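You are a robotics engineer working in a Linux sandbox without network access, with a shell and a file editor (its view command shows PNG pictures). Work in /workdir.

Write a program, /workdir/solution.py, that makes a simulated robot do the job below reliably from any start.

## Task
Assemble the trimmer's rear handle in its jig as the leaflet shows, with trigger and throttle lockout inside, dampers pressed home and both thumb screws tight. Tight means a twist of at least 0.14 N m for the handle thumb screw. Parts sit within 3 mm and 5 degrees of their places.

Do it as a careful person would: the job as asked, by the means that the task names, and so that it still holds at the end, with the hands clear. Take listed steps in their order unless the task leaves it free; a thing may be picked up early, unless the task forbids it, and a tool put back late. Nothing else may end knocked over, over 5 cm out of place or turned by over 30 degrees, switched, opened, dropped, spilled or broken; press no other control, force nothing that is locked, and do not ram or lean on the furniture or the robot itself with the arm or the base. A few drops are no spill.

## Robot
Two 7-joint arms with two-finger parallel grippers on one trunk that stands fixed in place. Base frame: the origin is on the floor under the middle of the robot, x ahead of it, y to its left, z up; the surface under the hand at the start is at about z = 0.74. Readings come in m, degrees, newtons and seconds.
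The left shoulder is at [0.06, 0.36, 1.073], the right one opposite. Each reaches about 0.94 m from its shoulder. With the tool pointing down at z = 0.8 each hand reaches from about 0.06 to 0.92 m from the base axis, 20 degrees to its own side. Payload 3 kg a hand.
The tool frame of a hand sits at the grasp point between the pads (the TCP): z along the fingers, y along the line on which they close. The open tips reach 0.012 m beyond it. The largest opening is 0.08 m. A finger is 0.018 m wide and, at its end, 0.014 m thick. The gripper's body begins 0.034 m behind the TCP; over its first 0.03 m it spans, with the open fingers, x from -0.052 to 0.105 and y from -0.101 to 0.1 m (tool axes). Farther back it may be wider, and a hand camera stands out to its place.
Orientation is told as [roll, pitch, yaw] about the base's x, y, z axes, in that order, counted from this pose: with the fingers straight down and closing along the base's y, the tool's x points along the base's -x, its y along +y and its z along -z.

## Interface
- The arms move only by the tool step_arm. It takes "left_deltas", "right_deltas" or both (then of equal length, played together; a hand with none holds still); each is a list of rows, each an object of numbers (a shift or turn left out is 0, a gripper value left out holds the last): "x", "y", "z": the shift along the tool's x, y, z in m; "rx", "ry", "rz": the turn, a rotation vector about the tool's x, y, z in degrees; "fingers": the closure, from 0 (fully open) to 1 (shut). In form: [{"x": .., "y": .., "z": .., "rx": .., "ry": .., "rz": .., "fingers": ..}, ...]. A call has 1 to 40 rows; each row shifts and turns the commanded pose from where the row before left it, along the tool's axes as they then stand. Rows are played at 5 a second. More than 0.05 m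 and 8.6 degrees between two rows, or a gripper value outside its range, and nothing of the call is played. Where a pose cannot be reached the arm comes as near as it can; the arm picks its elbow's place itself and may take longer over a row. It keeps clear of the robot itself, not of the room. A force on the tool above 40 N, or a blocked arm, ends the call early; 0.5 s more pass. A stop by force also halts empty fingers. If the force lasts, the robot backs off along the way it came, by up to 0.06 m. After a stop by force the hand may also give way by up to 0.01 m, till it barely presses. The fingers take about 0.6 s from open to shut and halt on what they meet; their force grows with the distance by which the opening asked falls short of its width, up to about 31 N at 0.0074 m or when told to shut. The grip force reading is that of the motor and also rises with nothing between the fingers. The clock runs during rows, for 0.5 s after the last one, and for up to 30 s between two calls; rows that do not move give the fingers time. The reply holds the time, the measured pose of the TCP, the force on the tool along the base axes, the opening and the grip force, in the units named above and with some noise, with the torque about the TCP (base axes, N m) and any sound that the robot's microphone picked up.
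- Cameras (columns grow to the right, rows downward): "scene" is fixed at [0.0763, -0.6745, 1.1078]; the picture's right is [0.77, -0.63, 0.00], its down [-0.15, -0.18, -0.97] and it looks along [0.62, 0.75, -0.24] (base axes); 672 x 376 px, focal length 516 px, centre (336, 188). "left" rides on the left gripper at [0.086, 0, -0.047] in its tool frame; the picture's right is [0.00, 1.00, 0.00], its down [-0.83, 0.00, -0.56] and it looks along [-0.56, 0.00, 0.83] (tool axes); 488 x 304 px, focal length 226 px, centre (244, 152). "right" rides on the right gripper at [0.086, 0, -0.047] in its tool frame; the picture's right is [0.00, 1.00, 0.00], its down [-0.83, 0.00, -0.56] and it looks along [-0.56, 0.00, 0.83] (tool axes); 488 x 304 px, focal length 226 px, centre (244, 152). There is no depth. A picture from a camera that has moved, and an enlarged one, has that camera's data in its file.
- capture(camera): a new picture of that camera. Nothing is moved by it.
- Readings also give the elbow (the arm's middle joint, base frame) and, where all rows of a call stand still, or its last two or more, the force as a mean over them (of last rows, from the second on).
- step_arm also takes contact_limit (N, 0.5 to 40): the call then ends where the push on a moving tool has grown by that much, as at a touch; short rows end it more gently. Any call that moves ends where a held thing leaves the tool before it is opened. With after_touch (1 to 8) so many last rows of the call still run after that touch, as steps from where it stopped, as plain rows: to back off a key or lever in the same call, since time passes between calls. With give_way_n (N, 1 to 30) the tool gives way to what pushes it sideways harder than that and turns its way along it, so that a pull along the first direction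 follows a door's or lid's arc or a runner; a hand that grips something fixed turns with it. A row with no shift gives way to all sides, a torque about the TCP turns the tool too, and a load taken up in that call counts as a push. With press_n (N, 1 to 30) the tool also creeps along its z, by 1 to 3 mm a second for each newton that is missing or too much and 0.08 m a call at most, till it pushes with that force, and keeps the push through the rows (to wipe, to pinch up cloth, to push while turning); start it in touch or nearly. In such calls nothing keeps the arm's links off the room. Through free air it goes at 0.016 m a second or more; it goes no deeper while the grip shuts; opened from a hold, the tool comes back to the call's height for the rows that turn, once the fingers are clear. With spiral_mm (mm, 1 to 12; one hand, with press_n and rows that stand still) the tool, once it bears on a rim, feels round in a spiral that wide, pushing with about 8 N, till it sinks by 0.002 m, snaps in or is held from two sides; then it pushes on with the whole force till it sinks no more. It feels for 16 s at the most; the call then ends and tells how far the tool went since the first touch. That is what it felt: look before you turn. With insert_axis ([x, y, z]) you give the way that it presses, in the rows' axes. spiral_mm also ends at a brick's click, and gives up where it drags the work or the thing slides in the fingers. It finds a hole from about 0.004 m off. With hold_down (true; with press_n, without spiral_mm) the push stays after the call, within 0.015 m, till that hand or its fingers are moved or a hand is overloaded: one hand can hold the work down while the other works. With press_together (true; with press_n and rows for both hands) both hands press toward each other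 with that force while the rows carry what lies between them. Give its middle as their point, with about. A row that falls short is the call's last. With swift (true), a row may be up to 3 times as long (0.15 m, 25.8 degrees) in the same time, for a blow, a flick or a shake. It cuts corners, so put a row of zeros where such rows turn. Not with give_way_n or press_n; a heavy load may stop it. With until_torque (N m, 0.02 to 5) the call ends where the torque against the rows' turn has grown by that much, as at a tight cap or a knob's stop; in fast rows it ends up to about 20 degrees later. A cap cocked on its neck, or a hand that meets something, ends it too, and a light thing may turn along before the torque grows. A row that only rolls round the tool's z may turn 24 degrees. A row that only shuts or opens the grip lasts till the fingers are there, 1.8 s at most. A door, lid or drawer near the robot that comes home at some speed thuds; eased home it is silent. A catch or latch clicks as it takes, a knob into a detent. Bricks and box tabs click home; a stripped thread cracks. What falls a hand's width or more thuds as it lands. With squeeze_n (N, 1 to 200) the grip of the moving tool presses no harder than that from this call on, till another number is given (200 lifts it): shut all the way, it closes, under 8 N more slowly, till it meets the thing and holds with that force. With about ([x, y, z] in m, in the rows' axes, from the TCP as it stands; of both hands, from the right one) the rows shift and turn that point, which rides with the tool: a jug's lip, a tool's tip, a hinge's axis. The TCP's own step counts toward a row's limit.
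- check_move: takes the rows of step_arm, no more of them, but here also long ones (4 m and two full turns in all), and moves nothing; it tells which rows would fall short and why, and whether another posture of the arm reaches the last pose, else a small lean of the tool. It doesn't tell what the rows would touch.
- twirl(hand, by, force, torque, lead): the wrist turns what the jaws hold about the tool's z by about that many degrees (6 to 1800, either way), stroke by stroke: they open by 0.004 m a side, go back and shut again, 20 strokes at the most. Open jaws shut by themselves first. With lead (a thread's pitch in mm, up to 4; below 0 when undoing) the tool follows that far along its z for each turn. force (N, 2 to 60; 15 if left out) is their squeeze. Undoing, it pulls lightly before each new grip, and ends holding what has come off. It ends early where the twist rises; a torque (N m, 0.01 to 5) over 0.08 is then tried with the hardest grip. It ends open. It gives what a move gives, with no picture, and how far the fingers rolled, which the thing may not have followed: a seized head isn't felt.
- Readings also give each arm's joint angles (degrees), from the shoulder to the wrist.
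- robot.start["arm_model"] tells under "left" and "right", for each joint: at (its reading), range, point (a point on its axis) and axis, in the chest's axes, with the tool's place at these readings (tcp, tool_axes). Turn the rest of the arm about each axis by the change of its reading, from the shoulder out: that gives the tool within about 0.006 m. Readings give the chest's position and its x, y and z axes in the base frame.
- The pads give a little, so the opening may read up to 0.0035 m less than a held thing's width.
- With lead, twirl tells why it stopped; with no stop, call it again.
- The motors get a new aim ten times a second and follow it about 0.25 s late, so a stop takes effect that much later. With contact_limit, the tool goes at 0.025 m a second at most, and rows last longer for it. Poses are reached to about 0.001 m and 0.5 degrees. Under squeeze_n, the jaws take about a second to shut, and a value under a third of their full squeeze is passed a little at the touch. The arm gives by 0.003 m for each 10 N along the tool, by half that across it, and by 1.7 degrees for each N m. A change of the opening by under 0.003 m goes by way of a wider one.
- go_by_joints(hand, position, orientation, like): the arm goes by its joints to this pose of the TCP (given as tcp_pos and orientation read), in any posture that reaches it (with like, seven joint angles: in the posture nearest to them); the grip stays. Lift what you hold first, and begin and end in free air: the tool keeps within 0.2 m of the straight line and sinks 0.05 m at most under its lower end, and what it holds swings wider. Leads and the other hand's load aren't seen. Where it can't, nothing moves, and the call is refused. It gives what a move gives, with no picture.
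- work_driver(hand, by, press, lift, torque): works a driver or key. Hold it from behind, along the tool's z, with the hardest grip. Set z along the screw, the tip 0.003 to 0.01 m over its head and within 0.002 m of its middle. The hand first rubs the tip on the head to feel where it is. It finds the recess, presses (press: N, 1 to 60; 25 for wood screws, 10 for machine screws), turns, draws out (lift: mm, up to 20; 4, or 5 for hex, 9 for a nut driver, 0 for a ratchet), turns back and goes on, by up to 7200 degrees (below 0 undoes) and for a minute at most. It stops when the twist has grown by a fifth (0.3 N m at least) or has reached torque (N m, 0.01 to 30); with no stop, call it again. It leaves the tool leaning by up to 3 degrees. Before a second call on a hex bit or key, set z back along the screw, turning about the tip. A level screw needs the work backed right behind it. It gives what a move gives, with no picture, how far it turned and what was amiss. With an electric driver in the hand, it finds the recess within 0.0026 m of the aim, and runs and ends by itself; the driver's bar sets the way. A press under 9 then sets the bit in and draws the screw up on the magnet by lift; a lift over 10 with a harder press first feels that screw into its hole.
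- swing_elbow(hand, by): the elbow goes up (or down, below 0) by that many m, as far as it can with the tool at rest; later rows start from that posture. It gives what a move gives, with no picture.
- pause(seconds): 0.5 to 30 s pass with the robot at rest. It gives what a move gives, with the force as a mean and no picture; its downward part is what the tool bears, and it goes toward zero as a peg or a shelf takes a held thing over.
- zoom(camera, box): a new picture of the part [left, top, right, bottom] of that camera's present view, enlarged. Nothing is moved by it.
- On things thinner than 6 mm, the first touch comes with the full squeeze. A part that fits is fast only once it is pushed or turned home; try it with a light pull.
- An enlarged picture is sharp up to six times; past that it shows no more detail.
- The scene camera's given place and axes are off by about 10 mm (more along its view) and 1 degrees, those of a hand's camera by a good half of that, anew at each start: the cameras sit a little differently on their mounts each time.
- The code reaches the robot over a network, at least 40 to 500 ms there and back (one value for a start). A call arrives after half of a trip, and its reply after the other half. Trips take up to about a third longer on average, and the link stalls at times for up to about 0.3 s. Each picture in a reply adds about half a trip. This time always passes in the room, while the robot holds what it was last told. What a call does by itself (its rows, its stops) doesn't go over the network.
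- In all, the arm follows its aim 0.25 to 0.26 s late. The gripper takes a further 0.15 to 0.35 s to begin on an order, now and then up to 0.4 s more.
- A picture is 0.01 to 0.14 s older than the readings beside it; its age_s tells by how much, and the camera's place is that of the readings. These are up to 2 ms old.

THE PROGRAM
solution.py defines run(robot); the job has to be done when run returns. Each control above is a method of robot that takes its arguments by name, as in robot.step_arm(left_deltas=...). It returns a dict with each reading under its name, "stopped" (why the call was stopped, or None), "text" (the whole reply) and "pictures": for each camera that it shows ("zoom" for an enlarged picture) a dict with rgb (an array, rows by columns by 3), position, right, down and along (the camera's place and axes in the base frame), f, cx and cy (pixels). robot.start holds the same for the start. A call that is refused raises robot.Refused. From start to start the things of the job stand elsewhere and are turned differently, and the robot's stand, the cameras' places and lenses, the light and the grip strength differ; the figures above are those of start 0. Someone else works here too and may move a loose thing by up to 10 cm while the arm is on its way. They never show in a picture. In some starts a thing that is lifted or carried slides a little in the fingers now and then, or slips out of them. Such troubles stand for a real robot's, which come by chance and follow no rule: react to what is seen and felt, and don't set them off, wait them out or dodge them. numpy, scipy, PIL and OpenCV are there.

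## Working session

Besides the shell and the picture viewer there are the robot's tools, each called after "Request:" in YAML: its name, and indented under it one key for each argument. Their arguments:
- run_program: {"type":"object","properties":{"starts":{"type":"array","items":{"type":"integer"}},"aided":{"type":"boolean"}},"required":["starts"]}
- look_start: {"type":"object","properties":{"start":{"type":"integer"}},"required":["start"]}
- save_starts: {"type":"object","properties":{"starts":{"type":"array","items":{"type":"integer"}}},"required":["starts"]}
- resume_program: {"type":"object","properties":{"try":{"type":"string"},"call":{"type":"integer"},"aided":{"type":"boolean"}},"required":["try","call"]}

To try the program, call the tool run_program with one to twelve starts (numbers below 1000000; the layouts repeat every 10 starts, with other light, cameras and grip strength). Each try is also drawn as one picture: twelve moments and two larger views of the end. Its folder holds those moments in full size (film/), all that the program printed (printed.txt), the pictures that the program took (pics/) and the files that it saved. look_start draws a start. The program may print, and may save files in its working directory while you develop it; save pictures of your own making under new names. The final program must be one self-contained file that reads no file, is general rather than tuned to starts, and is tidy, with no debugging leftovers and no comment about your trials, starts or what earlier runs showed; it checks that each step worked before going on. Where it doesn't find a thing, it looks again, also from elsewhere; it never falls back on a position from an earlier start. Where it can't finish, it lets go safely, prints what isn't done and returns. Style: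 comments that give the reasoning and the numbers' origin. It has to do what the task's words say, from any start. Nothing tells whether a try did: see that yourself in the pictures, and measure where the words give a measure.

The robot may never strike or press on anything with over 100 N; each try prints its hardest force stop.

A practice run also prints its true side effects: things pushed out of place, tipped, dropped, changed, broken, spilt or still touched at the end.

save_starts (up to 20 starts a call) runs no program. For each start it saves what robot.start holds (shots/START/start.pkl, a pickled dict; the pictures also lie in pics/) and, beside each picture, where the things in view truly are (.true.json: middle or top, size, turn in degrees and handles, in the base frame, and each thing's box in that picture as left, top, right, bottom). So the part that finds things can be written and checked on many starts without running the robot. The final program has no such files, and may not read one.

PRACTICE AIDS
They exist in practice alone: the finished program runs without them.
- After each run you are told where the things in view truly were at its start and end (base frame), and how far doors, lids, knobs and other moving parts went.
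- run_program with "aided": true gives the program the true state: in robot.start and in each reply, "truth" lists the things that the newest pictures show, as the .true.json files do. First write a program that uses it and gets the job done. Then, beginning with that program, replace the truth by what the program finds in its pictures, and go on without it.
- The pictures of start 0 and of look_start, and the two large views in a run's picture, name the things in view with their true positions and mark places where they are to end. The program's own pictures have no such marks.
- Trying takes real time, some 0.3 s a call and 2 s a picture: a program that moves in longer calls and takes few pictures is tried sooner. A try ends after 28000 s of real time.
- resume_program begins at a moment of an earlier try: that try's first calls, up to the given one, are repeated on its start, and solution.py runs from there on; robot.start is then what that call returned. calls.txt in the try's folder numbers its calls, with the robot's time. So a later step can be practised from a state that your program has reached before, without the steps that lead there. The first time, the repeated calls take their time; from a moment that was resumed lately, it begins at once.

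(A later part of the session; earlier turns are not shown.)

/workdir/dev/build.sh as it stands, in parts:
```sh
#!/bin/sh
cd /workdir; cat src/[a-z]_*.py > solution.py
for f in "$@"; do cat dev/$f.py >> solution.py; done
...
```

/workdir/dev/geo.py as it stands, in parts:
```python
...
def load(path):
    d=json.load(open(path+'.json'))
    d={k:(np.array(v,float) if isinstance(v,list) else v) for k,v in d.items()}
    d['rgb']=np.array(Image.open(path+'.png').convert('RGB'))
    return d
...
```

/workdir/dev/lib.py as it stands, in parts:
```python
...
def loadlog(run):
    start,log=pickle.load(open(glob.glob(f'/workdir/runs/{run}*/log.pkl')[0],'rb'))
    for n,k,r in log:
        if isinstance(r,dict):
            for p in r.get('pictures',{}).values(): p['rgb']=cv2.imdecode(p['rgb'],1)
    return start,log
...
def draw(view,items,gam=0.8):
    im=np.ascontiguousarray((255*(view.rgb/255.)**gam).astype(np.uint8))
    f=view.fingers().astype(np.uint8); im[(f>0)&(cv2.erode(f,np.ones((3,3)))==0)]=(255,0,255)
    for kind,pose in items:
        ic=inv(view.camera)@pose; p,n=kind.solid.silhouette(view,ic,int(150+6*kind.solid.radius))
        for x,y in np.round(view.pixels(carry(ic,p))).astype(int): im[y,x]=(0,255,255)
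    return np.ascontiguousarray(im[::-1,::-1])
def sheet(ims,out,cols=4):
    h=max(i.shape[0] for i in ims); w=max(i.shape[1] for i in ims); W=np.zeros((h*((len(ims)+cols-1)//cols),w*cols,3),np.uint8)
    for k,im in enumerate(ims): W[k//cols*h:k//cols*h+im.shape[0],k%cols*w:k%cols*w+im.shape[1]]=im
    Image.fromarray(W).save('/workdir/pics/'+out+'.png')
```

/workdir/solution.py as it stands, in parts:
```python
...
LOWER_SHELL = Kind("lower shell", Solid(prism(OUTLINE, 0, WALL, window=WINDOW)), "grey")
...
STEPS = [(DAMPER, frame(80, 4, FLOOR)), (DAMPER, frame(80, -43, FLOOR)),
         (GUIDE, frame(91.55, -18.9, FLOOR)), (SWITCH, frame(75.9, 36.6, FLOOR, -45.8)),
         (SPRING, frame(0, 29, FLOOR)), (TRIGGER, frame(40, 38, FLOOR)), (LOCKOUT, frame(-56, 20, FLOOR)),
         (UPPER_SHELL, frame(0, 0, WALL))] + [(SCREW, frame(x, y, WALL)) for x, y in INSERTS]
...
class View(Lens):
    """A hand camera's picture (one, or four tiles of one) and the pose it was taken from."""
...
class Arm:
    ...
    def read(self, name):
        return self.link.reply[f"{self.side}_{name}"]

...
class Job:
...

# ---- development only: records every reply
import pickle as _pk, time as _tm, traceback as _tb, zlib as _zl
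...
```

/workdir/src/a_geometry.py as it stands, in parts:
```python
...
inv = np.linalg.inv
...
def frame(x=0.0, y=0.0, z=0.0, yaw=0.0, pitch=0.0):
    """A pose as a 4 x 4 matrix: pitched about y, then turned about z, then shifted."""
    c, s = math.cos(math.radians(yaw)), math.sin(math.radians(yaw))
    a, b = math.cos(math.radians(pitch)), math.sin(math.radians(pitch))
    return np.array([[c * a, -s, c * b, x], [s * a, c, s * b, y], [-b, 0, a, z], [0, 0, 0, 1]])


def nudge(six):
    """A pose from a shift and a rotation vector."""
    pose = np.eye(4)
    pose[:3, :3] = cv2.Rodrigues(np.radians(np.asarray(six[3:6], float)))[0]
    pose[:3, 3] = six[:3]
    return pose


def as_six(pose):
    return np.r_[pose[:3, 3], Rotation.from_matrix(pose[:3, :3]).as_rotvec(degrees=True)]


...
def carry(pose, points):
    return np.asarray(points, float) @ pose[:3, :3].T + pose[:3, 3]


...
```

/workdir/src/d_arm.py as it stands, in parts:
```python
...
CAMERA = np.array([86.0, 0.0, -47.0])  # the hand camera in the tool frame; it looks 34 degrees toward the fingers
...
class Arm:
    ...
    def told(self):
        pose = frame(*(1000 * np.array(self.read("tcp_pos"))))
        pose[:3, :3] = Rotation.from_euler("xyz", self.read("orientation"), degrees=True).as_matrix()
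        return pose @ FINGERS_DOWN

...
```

```bash
cd /workdir; cut -c1-190 runs/011_start0/printed.txt | head -95
```

```text
calibrated right [ 3.6  -0.76  1.76 -0.08  0.68 -0.23] [770.05  -5.44 753.28   0.    -0.   -89.98] 0.83
calibrated left [-2.06 -0.    5.82  0.16 -0.04  0.46] [769.42  -4.35 750.31  -0.    -0.   -90.  ] 0.8
upper shell [(np.float64(0.93), 826, 281, 61)]
throttle lockout [(np.float64(0.99), 574, 300, 48)]
trigger [(np.float64(1.1), 602, 212, 40)]
stop switch [(1.08, 828, -160, -46)]
cable guide [(1.0, 633, -221, -139)]
damper [(0.98, 672, -250, 0), (0.98, 723, -232, 0)]
thumb screw [(np.float64(0.89), 894, -141, 0)]
return spring [(np.float32(1.14), 759, -198, 0), (np.float32(0.67), 676, -595, 0), (np.float64(0.6), 961, -162, 0), (np.float64(0.6), 661, -596, 0)]
plan damper right direct cost 1.35 pitch 0.0 grip [ 0.  0. 24.] stretch 595.53 682.45
  measured damper 1 [ 723.48 -230.81  740.96   -0.      0.      2.94] change [ 0.76  1.28 -0.32] 1.0
plan damper right direct cost 0.74 pitch 0.0 grip [ 0.  0. 24.] stretch 596.56 682.45
    lower [-1.82 -0.21 -0.24] [0.1, 0.2, -0.1] None
  measured damper 2 [ 722.66 -230.99  742.13    0.      0.      5.18] change [-0.82 -0.18  1.17] 1.0
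  shut 15.9 30.9 [0.2, 0.2, 0.4]
  in hand [-1.    0.98  0.26  0.14 -0.09 -0.18] 1.0
  hold [ 1.26  1.91  0.75  0.14 -1.22  0.12] moved 2.26 1.0 15.9
  local jig [-0.28  0.2   0.33  0.02] 0.83
  aligned [ 0.19  0.1  -0.15] 0.4
    lower [  0.18  -0.19 -15.05] [0.0, -0.5, 0.3] stopped in row 6 (right hand): the force on the tool changed by as muc
    pressed {'spiral_mm': 3} [ 0.68 -0.49 -0.35] [-1.2, -0.8, 2.7] stopped in row 10 (right hand): it sank and bears again, or is held from two sides; the commanded pose is now the measured 
  left at [-0.72  0.06  1.36  0.38  0.6  -0.04] 0.86 time 115.9
plan damper right direct cost 1.34 pitch 0.0 grip [ 0.  0. 24.] stretch 542.97 639.14
  measured damper 1 [ 671.25 -248.57  740.72   -0.      0.      4.7 ] change [-0.43  1.12 -0.56] 1.0
plan damper right direct cost 0.75 pitch 0.0 grip [ 0.  0. 24.] stretch 542.85 639.14
    lower [-0.95  0.23 -0.28] [0.0, -0.2, -0.2] None
  measured damper 2 [ 672.5  -249.01  742.59   -0.      0.      8.4 ] change [ 1.25 -0.44  1.87] 0.95
  shut 15.7 31.1 [-0.1, 0.7, -0.3]
  in hand [ 0.18  1.35  0.05 -0.25  0.32 -0.2 ] 0.79
  hold [-1.88 -0.31  1.6  -0.06 -1.6  -0.11] moved 0.44 1.0 15.7
  local jig [ 0.34  1.26 -0.08  0.5 ] 0.84
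  aligned [-0.16  0.26  0.37] 0.41
    lower [  0.25   0.12 -15.32] [-0.3, -0.1, -0.3] stopped in row 5 (right hand): the force on the tool changed by as muc
    pressed {'spiral_mm': 3} [ 0.65 -0.28 -0.32] [-0.5, 0.4, 1.7] stopped in row 10 (right hand): it sank and bears again, or is held from two sides; the commanded pose is now the measured o
  left at [ 1.14 -0.27  2.89 -0.8  -0.24  1.25] 0.83 time 142.2
plan cable guide right direct cost 3.7 pitch 0.0 grip [ 0.   0.  25.1] stretch 511.7 657.0
  measured cable guide 1 [ 634.38 -221.61  741.41    0.     -0.   -140.52] change [ 1.05 -0.49  0.13] 0.9
plan cable guide right direct cost 3.0 pitch 0.0 grip [ 0.   0.  25.1] stretch 512.57 657.0
    lower [-0.52  0.19 -0.39] [0.7, -0.2, -0.9] None
  measured cable guide 2 [ 634.43 -221.65  741.48    0.     -0.   -140.5 ] change [ 0.05 -0.04  0.08] 0.95
  shut 10.8 30.5 [-0.1, -0.4, 0.4]
  in hand [ 0.    0.83  0.2  -0.12  0.2  -0.57] 1.0
  hold [-0.62  1.06 -0.04 -0.26 -0.28  0.52] moved 1.24 0.83 10.8
  local jig [-0.44  0.74  0.3  -0.03] 0.79
  aligned [ 0.23  0.2  -0.24] 0.33
    lower [-0.02  0.17 -3.14] [-0.5, 0.1, 0.2] stopped in row 10 (right hand): the force on the tool changed by as mu
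  left at [ 0.39  0.11  0.18  0.02 -0.32  1.02] 0.72 time 172.6
plan stop switch right direct cost 7.35 pitch -12.0 grip [-0.   -1.99 24.88] stretch 679.09 698.74
  measured stop switch 1 [ 827.53 -159.81  742.21    0.     -0.    -45.2 ] change [-0.84 -0.01  0.93] 0.86
plan stop switch right direct cost 6.43 pitch -12.0 grip [-0.   -1.99 24.88] stretch 678.49 698.74
    lower [-0.68  0.28  0.09] [-0.1, -0.4, -0.1] None
  measured stop switch 2 [ 827.22 -160.05  742.66   -0.     -0.    -44.51] change [-0.32 -0.24  0.45] 0.8
  shut 19.1 31.5 [0.6, -0.4, 0.2]
  in hand [-1.16 -0.05 -0.35  0.39 -0.18 -1.45] 0.68
  hold [-3.24  1.62  0.42  0.64  8.35  2.66] moved 1.82 0.92 19.1
  local jig [-1.1   0.64 -0.41  0.12] 0.93
  aligned [-0.34 -0.04  0.15] 0.42
    lower [ -0.24  -0.08 -13.54] [-0.1, -0.1, -0.2] stopped in row 4 (right hand): the force on the tool changed by as muc
    pressed {'spiral_mm': 3} [ 0.46 -2.38 -3.14] [0.4, -0.5, 0.9] stopped in row 10 (right hand): it sank and bears again, or is held from two sides; the commanded pose is now the measured o
  left at [-0.42 -1.87  2.36  0.67 -0.25 -0.13] 0.65 time 210.3
plan return spring right direct cost 4.71 pitch -12.0 grip [-0.   -1.99 24.88] stretch 629.83 700.86
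  measured return spring 1 [ 759.51 -200.2   742.03   -0.      0.     32.24] change [ 0.55 -1.81  0.75] 0.63
plan return spring right direct cost 3.76 pitch 18.0 grip [ 0.   -3.04 25.11] stretch 662.42 685.5
  measured return spring 1 [ 759.64 -198.78  742.01    0.      0.    111.87] change [ 0.13  1.43 -0.02] 0.66
plan return spring right direct cost 3.65 pitch 12.0 grip [ 0.   -1.99 24.88] stretch 681.76 700.86
  measured return spring 1 [ 759.18 -199.44  742.35   -0.      0.     27.04] change [-0.46 -0.67  0.34] 0.59
plan return spring right direct cost 3.6 pitch 18.0 grip [ 0.   -3.04 25.11] stretch 656.63 685.5
  measured return spring 1 [ 759.58 -198.62  742.34    0.      0.     40.2 ] change [ 0.4   0.82 -0.01] 0.75
plan return spring right direct cost 3.42 pitch 18.0 grip [ 0.   -3.04 25.11] stretch 670.82 685.5
    lower [-0.15  0.06  0.26] [-0.1, 0.3, 0.1] None
  measured return spring 2 [ 759.57 -198.63  742.38    0.      0.     58.37] change [-0.01 -0.01  0.04] 0.55
  shut 9.2 31.5 [-0.6, 0.1, 0.0]
  in hand [ 0.22  0.17 -0.09  0.09 -0.18 -0.18] 0.51
  hold [ 0.48  0.88  1.58  0.12  0.66 -0.  ] moved 2.02 0.63 9.2
  local jig [-0.41 -0.86  0.09  0.14] 0.84
  aligned [ 0.12 -0.07 -0.23] 0.48
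    lower [ 0.22 -0.47 -2.55] [0.2, 0.1, -0.5] stopped in row 14 (right hand): the force on the tool changed by as mu
  left at [ 0.76 -1.57  1.38  0.25 -0.08  0.16] 0.24 time 258.3
plan trigger right direct cost 9.47 pitch -12.0 grip [ -6.5  -16.89  24.88] stretch 696.77 681.2
  measured trigger 1 [602.42 210.83 741.53   0.     0.    40.2 ] change [ 0.39 -1.4   0.25] 0.96
plan trigger right direct cost 8.67 pitch -12.0 grip [ -6.5  -16.89  24.88] stretch 696.56 681.2
    lower [-0.44  0.84 -0.28] [-0.3, -1.0, 0.0] None
  measured trigger 2 [602.59 210.67 742.04   0.     0.    40.4 ] change [ 0.17 -0.17  0.5 ] 0.83
  shut 23.1 30.2 [-0.6, 0.4, -0.3]
  in hand [ 1.44 -1.27  0.01  0.14 -0.39 -5.15] 0.88
  hold [-2.2  -0.22  0.21 -0.03  0.14  0.55] moved 1.31 0.99 23.1
  local jig [-0.37  0.74 -0.13  0.01] 0.84
  aligned [-0.2   0.23  0.15] 0.23
    lower [-1.07 -0.12 -3.79] [-0.4, 0.0, 0.0] stopped in row 14 (right hand): the force on the tool changed by as mu
    pressed {} [-1.37 -0.62 -1.59] [-6.4, -3.0, 11.2] chest axes: [[1.0, 0.0, 0.0005], [0.0, 1.0, 0.0001], [-0.0005, -0.0001, 1.0]]
  left at [ 0.63 -0.21  2.25  0.11  0.84 -0.34] 0.9 time 290.4
plan throttle lockout left direct cost 3.31 pitch 12.0 grip [ 5.16  8.23 24.88] stretch 453.2 682.54
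  measured throttle lockout 1 [575.17 300.08 741.39  -0.    -0.    48.57] change [ 1.03 -0.29  0.11] 0.98
plan throttle lockout left direct cost 2.51 pitch 12.0 grip [ 5.16  8.23 24.88] stretch 454.33 682.54
```

View /workdir/runs/011_start0/film.png

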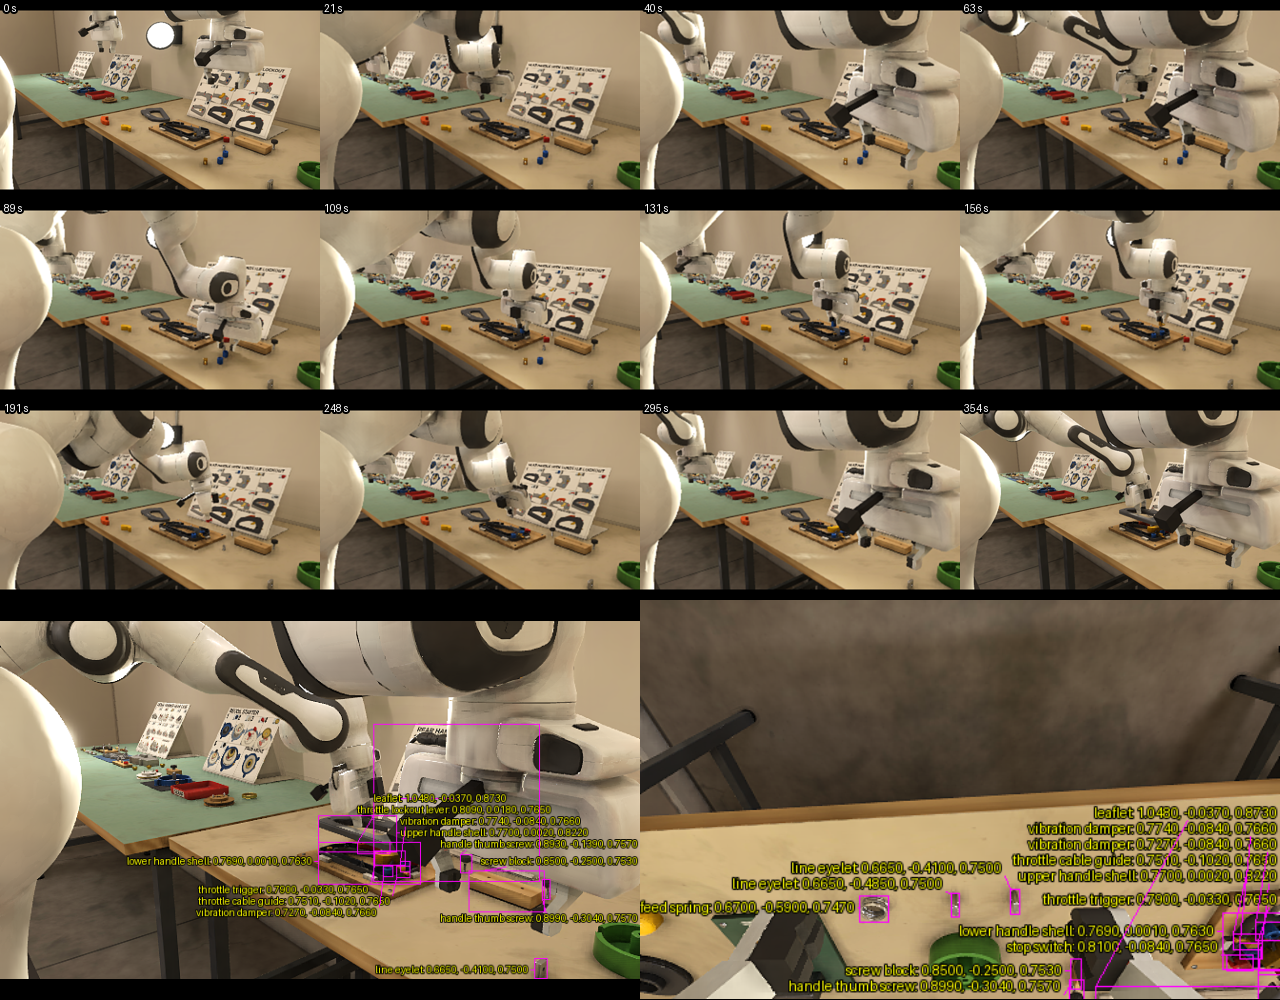

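```bash
cd /workdir/dev; cat > rec.py <<'EOF'


# ---- development only: records every reply, view and fit
import pickle as _pk, time as _tm, traceback as _tb, sys as _sys
_run=run; _VIEWS=[]; _FITS=[]; _JOB=[]; _REC=[]
class _Rec:
    def __init__(s,robot): s._r=robot; s.start=robot.start; s.Refused=robot.Refused; s.log=[]
    def __getattr__(s,name):
        def f(**k):
            try: r=getattr(s._r,name)(**k)
            except s._r.Refused as e: s.log.append((name,k,str(e))); raise
            s.log.append((name,k,r)); return r
        return f
_vi=View.__init__
def _vinit(s,arm,tiles):
    _vi(s,arm,tiles); s.id=len(_VIEWS); n=len(_REC[0].log)
    _VIEWS.append((arm.side,list(range(n-len(tiles),n)),_sys._getframe(2).f_code.co_name))
View.__init__=_vinit
_refine=refine
def refine(kind,views,pose,*a,**k):
    out=_refine(kind,views,pose,*a,**k)
    _FITS.append((kind.name,[v.id for v in views],pose,a,k,out,_sys._getframe(1).f_code.co_name)); return out
_ji=Job.__init__
def _jinit(s,robot): _ji(s,robot); _JOB.append(s)
Job.__init__=_jinit
def _meta():
    j=_JOB[0]
    return dict(views=_VIEWS,fits=_FITS,jig=j.jig,arms={a.side:(a.mount,a.base,a.table_colour) for a in j.arms},parts=[(p.kind.name,p.pose,p.fitted) for p in j.parts])
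def run(robot):
    rec=_Rec(robot); _REC.append(rec); t=_tm.process_time()
    try: _run(rec)
    except Exception: _tb.print_exc(file=_sys.stdout); note(_tb.format_exc())
    print('calls',len(rec.log),'cpu',round(_tm.process_time()-t,1))
    for n,k,r in rec.log:
        if isinstance(r,dict):
            if n!='zoom': r['pictures']={}
            for p in r.get('pictures',{}).values(): p['rgb']=cv2.imencode('.png',p['rgb'])[1]
    _pk.dump((robot.start,rec.log),open('log.pkl','wb')); _pk.dump(_meta(),open('meta.pkl','wb'))
    open('notes.txt','w').write('\n'.join(_NOTES)+'\n')
_NOTES=[]
def note(*things):
    def s(t):
        if isinstance(t,np.ndarray): return '['+' '.join(f'{v:.2f}'.rstrip('0').rstrip('.') for v in t.ravel())+']'
        if isinstance(t,(float,np.floating)): return f'{t:.2f}'
        return str(t)
    _NOTES.append(f'{len(_REC[0].log):3d} '+' '.join(map(s,things)))
EOF
cat >> lib.py <<'EOF'
KINDS={k.name:k for k in [LOWER_SHELL]+[k for k,_ in STEPS]}
class Run:
    """a recorded run's views and fits, rebuilt with the present code"""
    def __init__(s,run):
        s.dir=glob.glob(f'/workdir/runs/{run}*/')[0]
        s.start,s.log=pickle.load(open(s.dir+'log.pkl','rb')); s.meta=m=pickle.load(open(s.dir+'meta.pkl','rb'))
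        class R: start=s.start
        s.job=j=Job(R); j.jig=m['jig']; s.fits=m['fits']; s.cache={}
        for a in j.arms: a.mount,a.base,a.table_colour=m['arms'][a.side]; a.calibrated=True
    def view(s,i):
        if i not in s.cache:
            side,idx,_=s.meta['views'][i]; s.job.link.reply={**s.job.link.reply,**s.log[idx[-1]][2]}
            tiles=[dict(s.log[k][2]['pictures']['zoom']) for k in idx]
            for t in tiles: t['rgb']=cv2.imdecode(t['rgb'],1)
            s.cache[i]=View(s.job.arms[side=='left'],tiles); s.cache[i].call=idx[-1]
        return s.cache[i]
def label(im,t): cv2.putText(im,t,(3,14),0,0.5,(255,255,255),2); cv2.putText(im,t,(3,14),0,0.5,(0,0,0),1); return im
EOF
cat > remeta.py <<'EOF'
# rebuilds meta.pkl of a run by replaying its own solution.py
import sys,glob,pickle,cv2
d=glob.glob(f'/workdir/runs/{sys.argv[1]}*/')[0]
src=open(d+'solution.py').read().split('# ---- development only')[0]
exec(src+open('rec.py').read())
start,log=pickle.load(open(d+'log.pkl','rb'))
for n,k,r in log:
    for p in r.get('pictures',{}).values(): p['rgb']=cv2.imdecode(p['rgb'],1)
class Rp:
    class Refused(Exception): pass
    i=0
    def __getattr__(s,name):
        def f(**k):
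            n,kk,r=log[s.i]; s.i+=1; assert n==name; return r
        return f
Rp.start=start; rec=_Rec(Rp()); _REC.append(rec)
try: _run(rec)
except Exception as e: print(repr(e))
pickle.dump(_meta(),open('/workdir/dev/meta_tmp.pkl','wb')); print(len(rec.log))
EOF
cat > show.py <<'EOF'
# show.py RUN kind-substring[,..] [callers] : overlays of the fits
from lib import *
r=Run(sys.argv[1]); names=sys.argv[2].split(','); callers=sys.argv[3].split(',') if len(sys.argv)>3 and sys.argv[3] else None
lo,hi=(map(int,sys.argv[4].split('-'))) if len(sys.argv)>4 else (0,99999)
last={}
for name,vs,p0,a,k,(p,share),who in r.fits:
    if any(n in name for n in names) and who not in('candidates','find_jig') and (not callers or who in callers): last[vs[-1]]=name,p,share,who
ims=[]
for v,(name,p,share,who) in last.items():
    V=r.view(v)
    if lo<=V.call<=hi: ims.append(label(cv2.resize(draw(V,[(KINDS[name],p)],0.7),(488,304),interpolation=cv2.INTER_AREA),f'{V.call} v{v} {who} {share:.2f}'))
sheet(ims[:20],'a',4); print(len(ims))
EOF
python3 remeta.py 011; cp meta_tmp.pkl ../runs/011_start0/meta.pkl; python3 show.py 011 damper,guide,switch
```

```text
Trouble("the upper shell isn't seen in the fingers")
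252
20
```

View /workdir/pics/a.png

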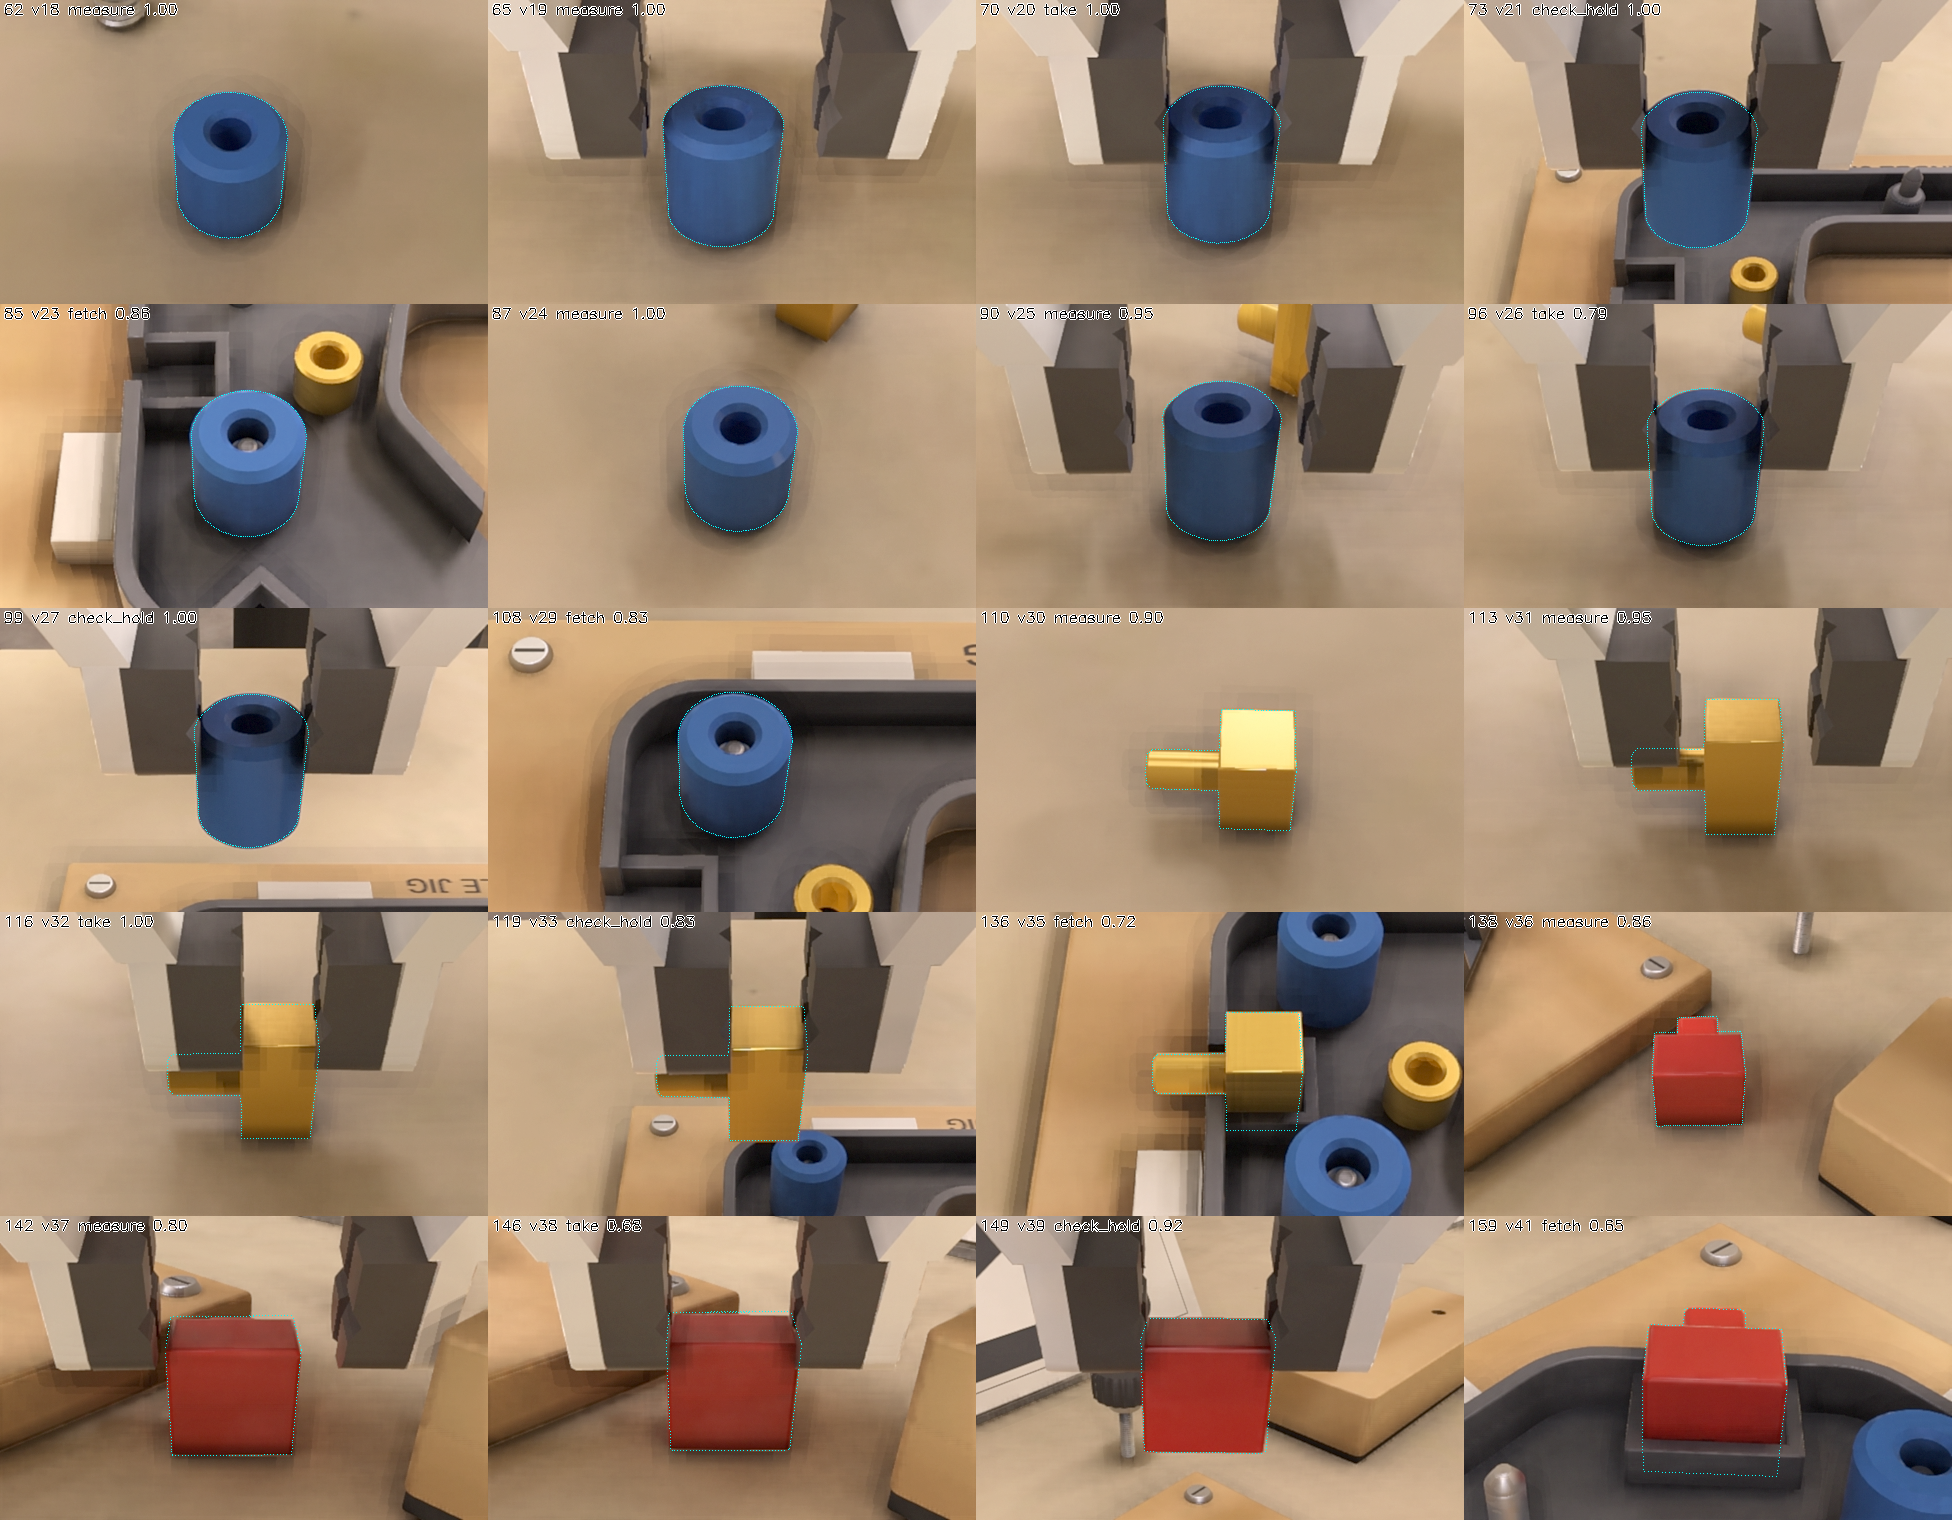

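```bash
cd /workdir/dev; python3 show.py 011 spring,trigger,lockout,upper "" 175-300; cat > t7.py <<'EOF'
from lib import *
r=Run('011')
print(r.log[65][2].keys()); print(r.log[65][2]['text']); print({k:v for k,v in r.log[65][2]['pictures']['zoom'].items() if k!='rgb'})
a=r.job.arms[0]
for i in range(61,100):
    n,k,rep=r.log[i]; r.job.link.reply={**r.job.link.reply,**rep}
    s=''
    if n=='zoom':
        p=rep['pictures']['zoom']; s=carry(inv(a.told),1000*np.array(p['position'])).round(2)
    else: s=len(k['right_deltas']),[x for x in k if x!='right_deltas']
    print(i,n,rep.get('time_s'),a.told[:3,3],rep.get('right_orientation'),s)
EOF
python3 t7.py
```

```text
17
dict_keys(['stopped', 'text', '2.67 times; it has an f, cx and cy of its own', 'pictures'])
2.67 times; it has an f, cx and cy of its own
{'position': array([ 0.6446, -0.2573,  0.8144]), 'right': array([-0.302 ,  0.9533, -0.001 ]), 'down': array([0.7883, 0.2503, 0.562 ]), 'along': array([ 0.536 ,  0.1689, -0.8272]), 'f': 603.5, 'cx': 274.7, 'cy': -74.7, 'age_s': 0.045}
61 step_arm 86.5 [ 720.7 -232.6  824.4] [-0.1, 0.2, 15.4] (11, [])
62 zoom None [ 720.7 -232.6  824.4] None [ 85.07  -1.39 -49.  ]
63 step_arm 88.5 [ 724.  -231.3  778.7] [0.0, 0.1, 18.1] (3, [])
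64 step_arm 90.8 [ 725.3 -230.6  765.2] [0.0, 0.1, 17.6] (8, ['contact_limit'])
65 zoom None [ 725.3 -230.6  765.2] None [ 85.08  -1.05 -49.05]
66 step_arm 91.8 [ 723.1 -231.2  764.9] [0.0, 0.1, 19.1] (1, [])
67 step_arm 92.6 [ 723.  -230.9  766.5] [0.1, -0.2, 20.0] (1, [])
68 step_arm 93.8 [ 723.1 -231.   766.3] [0.1, -0.2, 20.0] (1, [])
69 step_arm 94.7 [ 723.1 -231.   766.4] [0.1, -0.2, 20.0] (1, [])
70 zoom None [ 723.1 -231.   766.4] None [ 85.09  -1.13 -49.1 ]
71 step_arm 96.1 [ 723.2 -231.3  777.7] [0.1, -0.2, 20.0] (3, [])
72 step_arm 101.9 [775.3 -86.1 830.5] [0.1, -0.1, 179.9] (26, [])
73 zoom None [775.3 -86.1 830.5] None [ 86.72   0.83 -48.95]
74 zoom None [775.3 -86.1 830.5] None [ 86.62   0.83 -48.85]
75 step_arm 103.4 [773.5 -84.1 800.9] [0.4, 0.9, 179.9] (2, [])
76 step_arm 104.2 [773.9 -84.4 801.4] [0.0, 1.3, 179.8] (1, [])
77 step_arm 105.1 [774.1 -85.  801.6] [0.3, 1.0, 179.8] (1, [])
78 step_arm 105.9 [773.2 -84.8 801.5] [0.4, 1.0, 179.8] (1, [])
79 step_arm 106.7 [773.3 -84.9 801.4] [0.0, 1.3, -179.8] (1, [])
80 step_arm 108.6 [773.4 -84.5 794.3] [0.1, 1.2, -179.8] (13, ['contact_limit'])
81 step_arm 111.7 [772.9 -84.2 781.6] [0.8, 1.1, -180.0] (10, ['press_n', 'insert_axis', 'spiral_mm'])
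82 step_arm 113.2 [773.6 -84.2 781.3] [0.8, 1.1, -180.0] (1, [])
83 step_arm 114.4 [773.8 -84.7 801.5] [0.8, 1.1, -180.0] (3, [])
84 step_arm 115.9 [773.1 -84.4 840.5] [0.8, 1.4, -180.0] (2, [])
85 zoom None [773.1 -84.4 840.5] None [ 87.03   1.09 -49.18]
86 step_arm 118.3 [ 671.6 -250.4  825.2] [-0.1, -0.2, 165.2] (7, [])
87 zoom None [ 671.6 -250.4  825.2] None [ 87.11   0.64 -49.01]
88 step_arm 120.3 [ 671.5 -248.2  778.9] [-0.1, 0.1, 169.5] (3, [])
89 step_arm 122.7 [ 672.2 -248.8  765. ] [-0.1, 0.0, 170.0] (9, ['contact_limit'])
90 zoom None [ 672.2 -248.8  765. ] None [ 86.93   0.53 -49.3 ]
91 step_arm 123.8 [ 672.1 -248.9  765.3] [0.0, 0.0, 171.8] (1, [])
92 step_arm 124.6 [ 672.6 -249.   766.7] [-0.1, 0.1, 172.7] (1, [])
93 step_arm 125.4 [ 672.5 -249.   766.6] [-0.1, 0.1, 173.2] (1, [])
94 step_arm 126.6 [ 672.6 -249.   766.6] [0.4, -0.2, 173.2] (1, [])
95 step_arm 127.4 [ 672.6 -248.9  766.6] [0.4, -0.2, 173.2] (1, [])
96 zoom None [ 672.6 -248.9  766.6] None [ 86.7    0.86 -49.1 ]
97 step_arm 128.8 [ 672.  -248.7  778.4] [0.4, -0.2, 173.2] (3, [])
98 step_arm 131.2 [727.1 -84.6 831. ] [0.0, -0.1, -180.0] (9, [])
99 zoom None [727.1 -84.6 831. ] None [ 86.71   0.9  -49.15]
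```

View /workdir/pics/a.png

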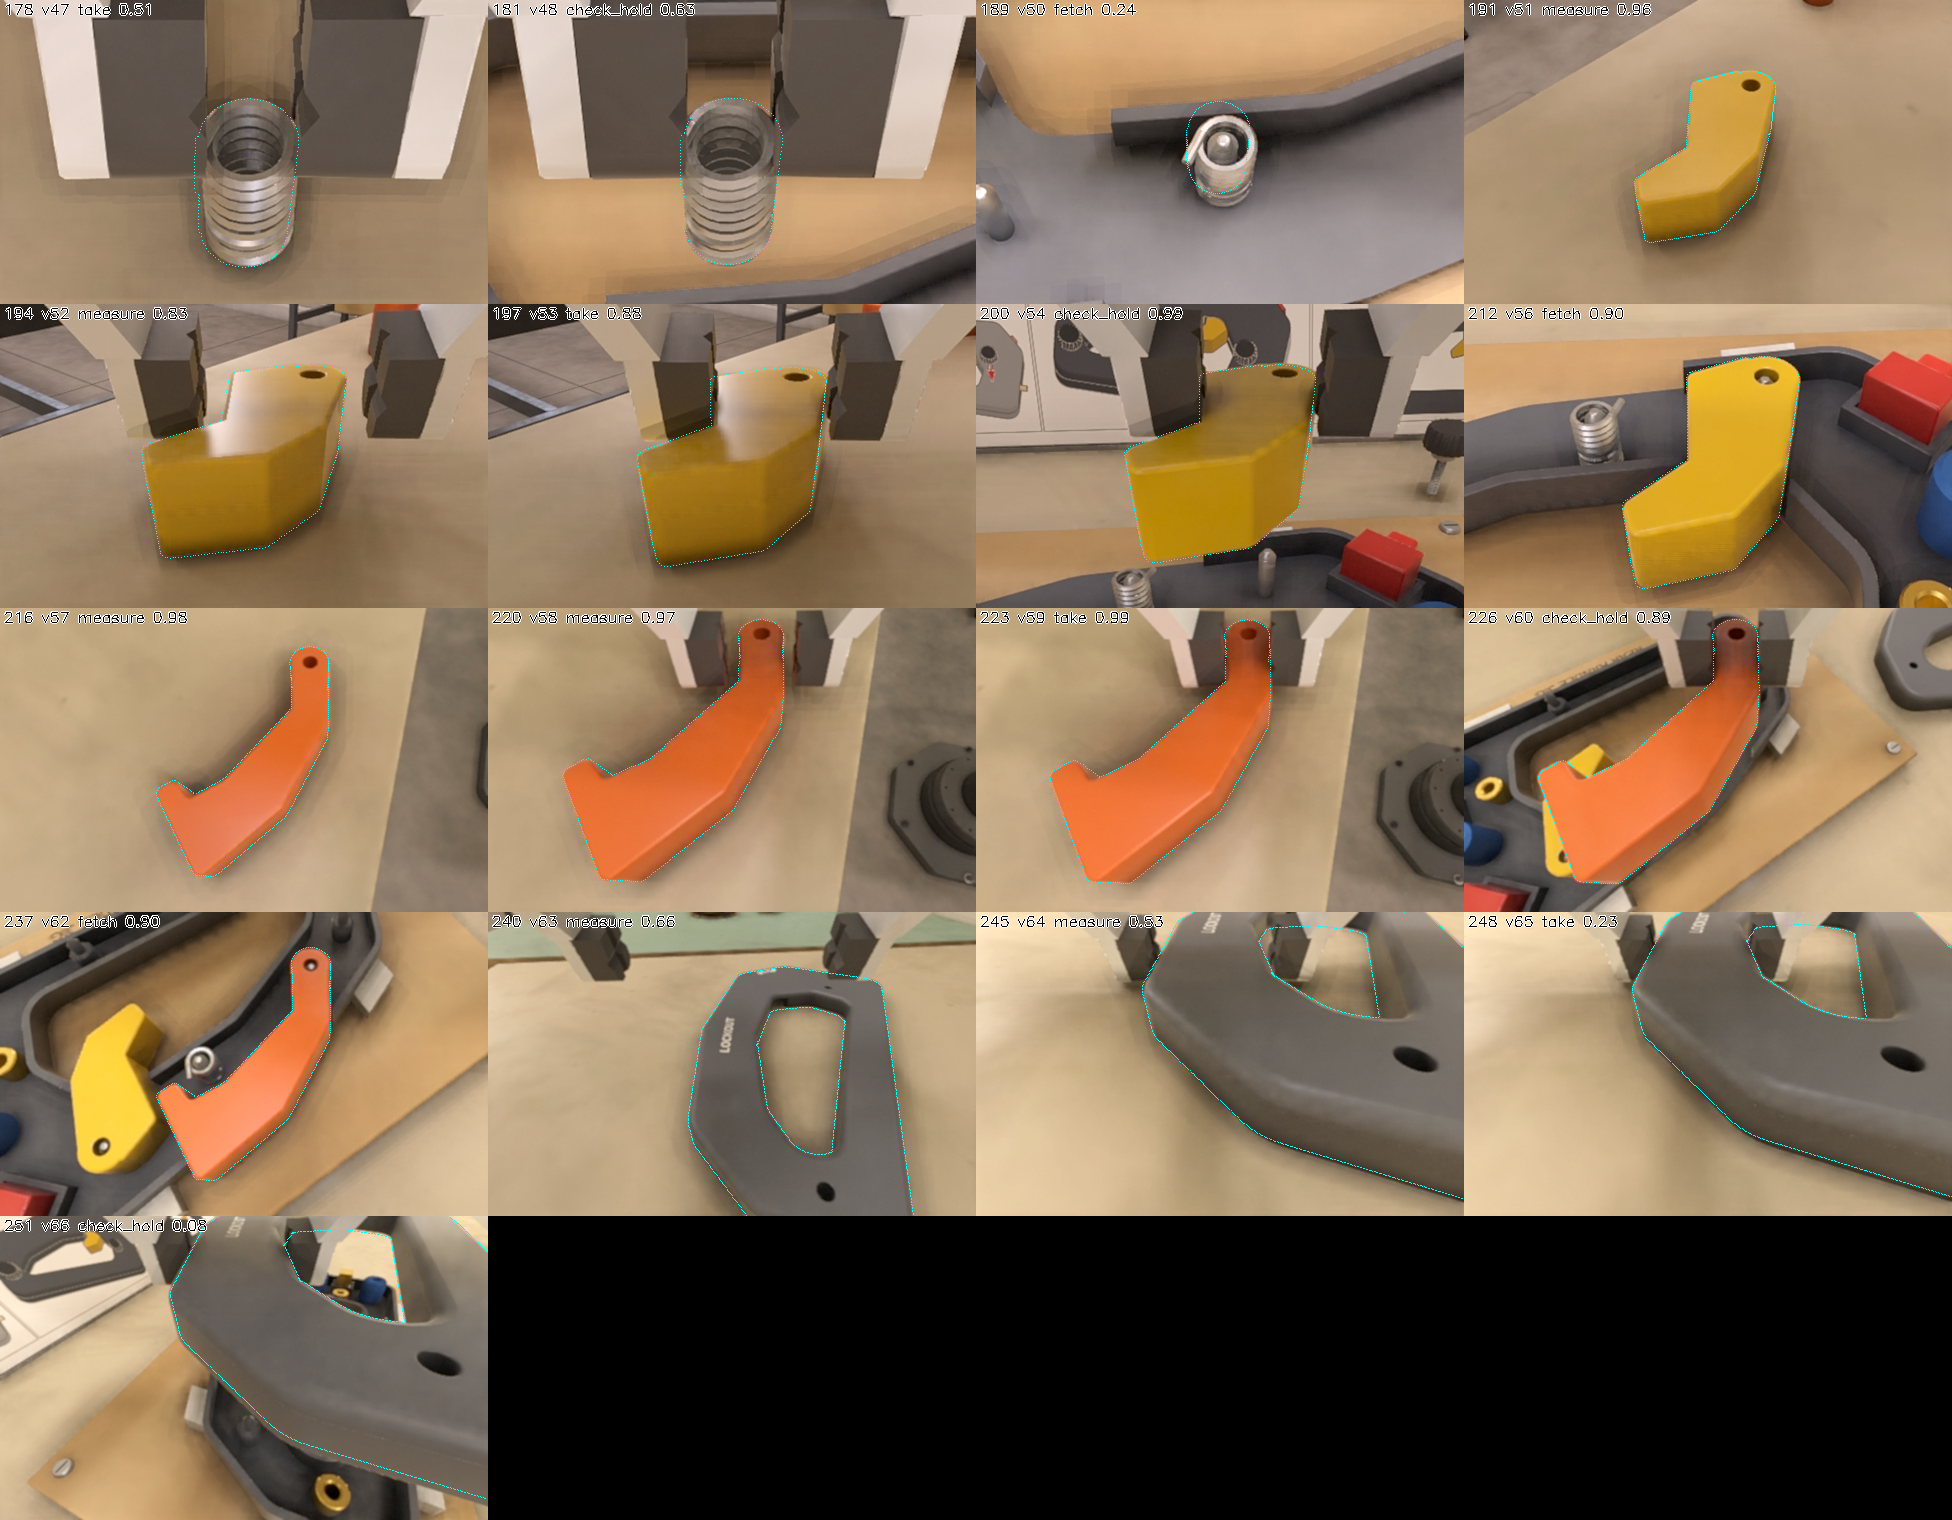

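```bash
cd /workdir/dev; cat > t8.py <<'EOF'
from lib import *
from scipy.optimize import least_squares
for run in ['011_start0','010_start0','010_start2','010_start5']:
    start,log=pickle.load(open(f'/workdir/runs/{run}/log.pkl','rb'))
    class R: pass
    R.start=start; job=Job(R); D={'left':[],'right':[]}
    for n,k,rep in log:
        job.link.reply={**job.link.reply,**rep}
        if n=='zoom':
            a=job.arms[k['camera']=='left']; p=rep['pictures']['zoom']; C=np.eye(4); C[:3,:3]=Rotation.from_matrix(np.array([p['right'],p['down'],p['along']]).T).as_matrix(); C[:3,3]=1000*np.array(p['position'])
            D[a.side].append((a.told,C))
    for side,d in D.items():
        T=np.array([t for t,c in d]); C=np.array([c for t,c in d])
        A=np.concatenate([T[:,:3,:3],np.tile(np.eye(3),(len(T),1,1))],2).reshape(-1,6); b=(C[:,:3,3]-T[:,:3,3]).ravel()
        x=np.linalg.lstsq(A,b,rcond=None)[0]; res=(A@x-b).reshape(-1,3)
        N=frame(*CAMERA) @ nudge([0, 0, 0, 0, -34, 0]) @ frame(yaw=90)
        f=lambda y:np.concatenate([as_six(inv(c)@nudge([0,0,0,*y[:3]])@t@N@nudge([0,0,0,*y[3:]]))[3:] for t,c in d])
        s=least_squares(f,np.zeros(6))
        print(run,side,len(d),'c',x[:3].round(2),'d',x[3:].round(2),'rms',res.std(0).round(2),'max',np.abs(res).max().round(2),'| rot',s.x.round(2),s.fun.reshape(-1,3).std(0).round(3))
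EOF
python3 t8.py; python3 - <<'EOF'
import pickle,numpy as np
for s in range(0,20,3):
    st=pickle.load(open(f'/workdir/shots/{s}/start.pkl','rb'))
    print(s,[(np.array(st['pictures'][h]['position'])-st[h+'_tcp_pos']).round(4)*1000 for h in('left','right')],st['left_orientation'],st['right_orientation'],np.round(st['pictures']['right']['along'],4))
EOF
```

```text
011_start0 left 28 c [ 85.92   0.08 -47.47] d [ 0.11 -0.08 -0.19] rms [0.18 0.12 0.19] max 0.36 | rot [-0.01 -0.05  0.01 -0.21  0.   -0.01] [0.027 0.02  0.025]
011_start0 right 57 c [ 85.76   0.01 -47.46] d [ 1.07 -0.99  1.58] rms [0.17 0.21 0.13] max 0.5 | rot [-0.01 -0.04  0.05 -0.23 -0.01  0.03] [0.029 0.028 0.032]
010_start0 left 13 c [ 85.82   0.03 -47.3 ] d [ 0.07 -0.17 -0.06] rms [0.13 0.14 0.15] max 0.33 | rot [-0.03 -0.05  0.13 -0.23 -0.04  0.08] [0.02  0.025 0.035]
010_start0 right 13 c [ 85.85   0.09 -47.72] d [ 1.11 -0.97  1.35] rms [0.11 0.16 0.08] max 0.21 | rot [-0.01 -0.07  0.03 -0.21 -0.01  0.02] [0.016 0.045 0.018]
010_start2 left 13 c [ 85.87  -0.13 -48.16] d [ 0.48 -0.1  -0.76] rms [0.19 0.07 0.12] max 0.27 | rot [ 0.08 -0.01 -0.04 -0.21  0.02 -0.04] [0.034 0.026 0.032]
010_start2 right 13 c [ 85.88  -0.09 -47.43] d [0.23 0.99 1.01] rms [0.14 0.17 0.21] max 0.33 | rot [ 0.04 -0.01  0.01 -0.2   0.01  0.01] [0.033 0.011 0.017]
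010_start5 left 13 c [ 85.81   0.07 -47.64] d [ 0.19  0.14 -0.43] rms [0.08 0.15 0.07] max 0.21 | rot [-0.04 -0.04 -0.11 -0.21  0.03 -0.08] [0.018 0.008 0.023]
010_start5 right 13 c [ 85.96   0.14 -48.03] d [0.5  1.51 1.02] rms [0.22 0.21 0.24] max 0.46 | rot [-0.06 -0.04  0.05 -0.23 -0.01  0.06] [0.031 0.021 0.047]
0 [array([-85.7,   0. ,  47.3]), array([-84.7,  -1. ,  49. ])] [0.0, 0.0, 0.0] [0.0, 0.0, 0.0] [ 5.632e-01 -3.000e-04 -8.264e-01]
3 [array([-86. ,   0. ,  47.3]), array([-86.3,  -0.9,  48.9])] [0.0, 0.0, 0.0] [0.0, 0.0, 0.0] [ 5.629e-01  2.000e-04 -8.266e-01]
6 [array([-85.9,  -0.2,  47.2]), array([-84.7,   0.6,  48.6])] [0.0, 0.0, 0.0] [0.0, 0.0, 0.0] [ 0.5629  0.     -0.8265]
9 [array([-85.9,   0. ,  47.3]), array([-87.2,   0.3,  48.6])] [0.0, 0.0, 0.0] [0.0, 0.0, 0.0] [ 0.5619  0.0011 -0.8272]
12 [array([-85.9,  -0.2,  47.1]), array([-86.3,  -0.8,  48.5])] [0.0, 0.0, 0.0] [0.0, 0.0, 0.0] [ 5.624e-01 -3.000e-04 -8.269e-01]
15 [array([-85.9,   0.3,  47.3]), array([-85.7,   1.3,  48.9])] [0.0, 0.0, 0.0] [0.0, 0.0, -0.1] [ 0.561  -0.001  -0.8278]
18 [array([-85.6,  -0.1,  47.1]), array([-85.2,  -0.8,  48.6])] [0.0, 0.0, 0.0] [0.0, 0.0, 0.0] [ 0.5611 -0.0013 -0.8278]
```

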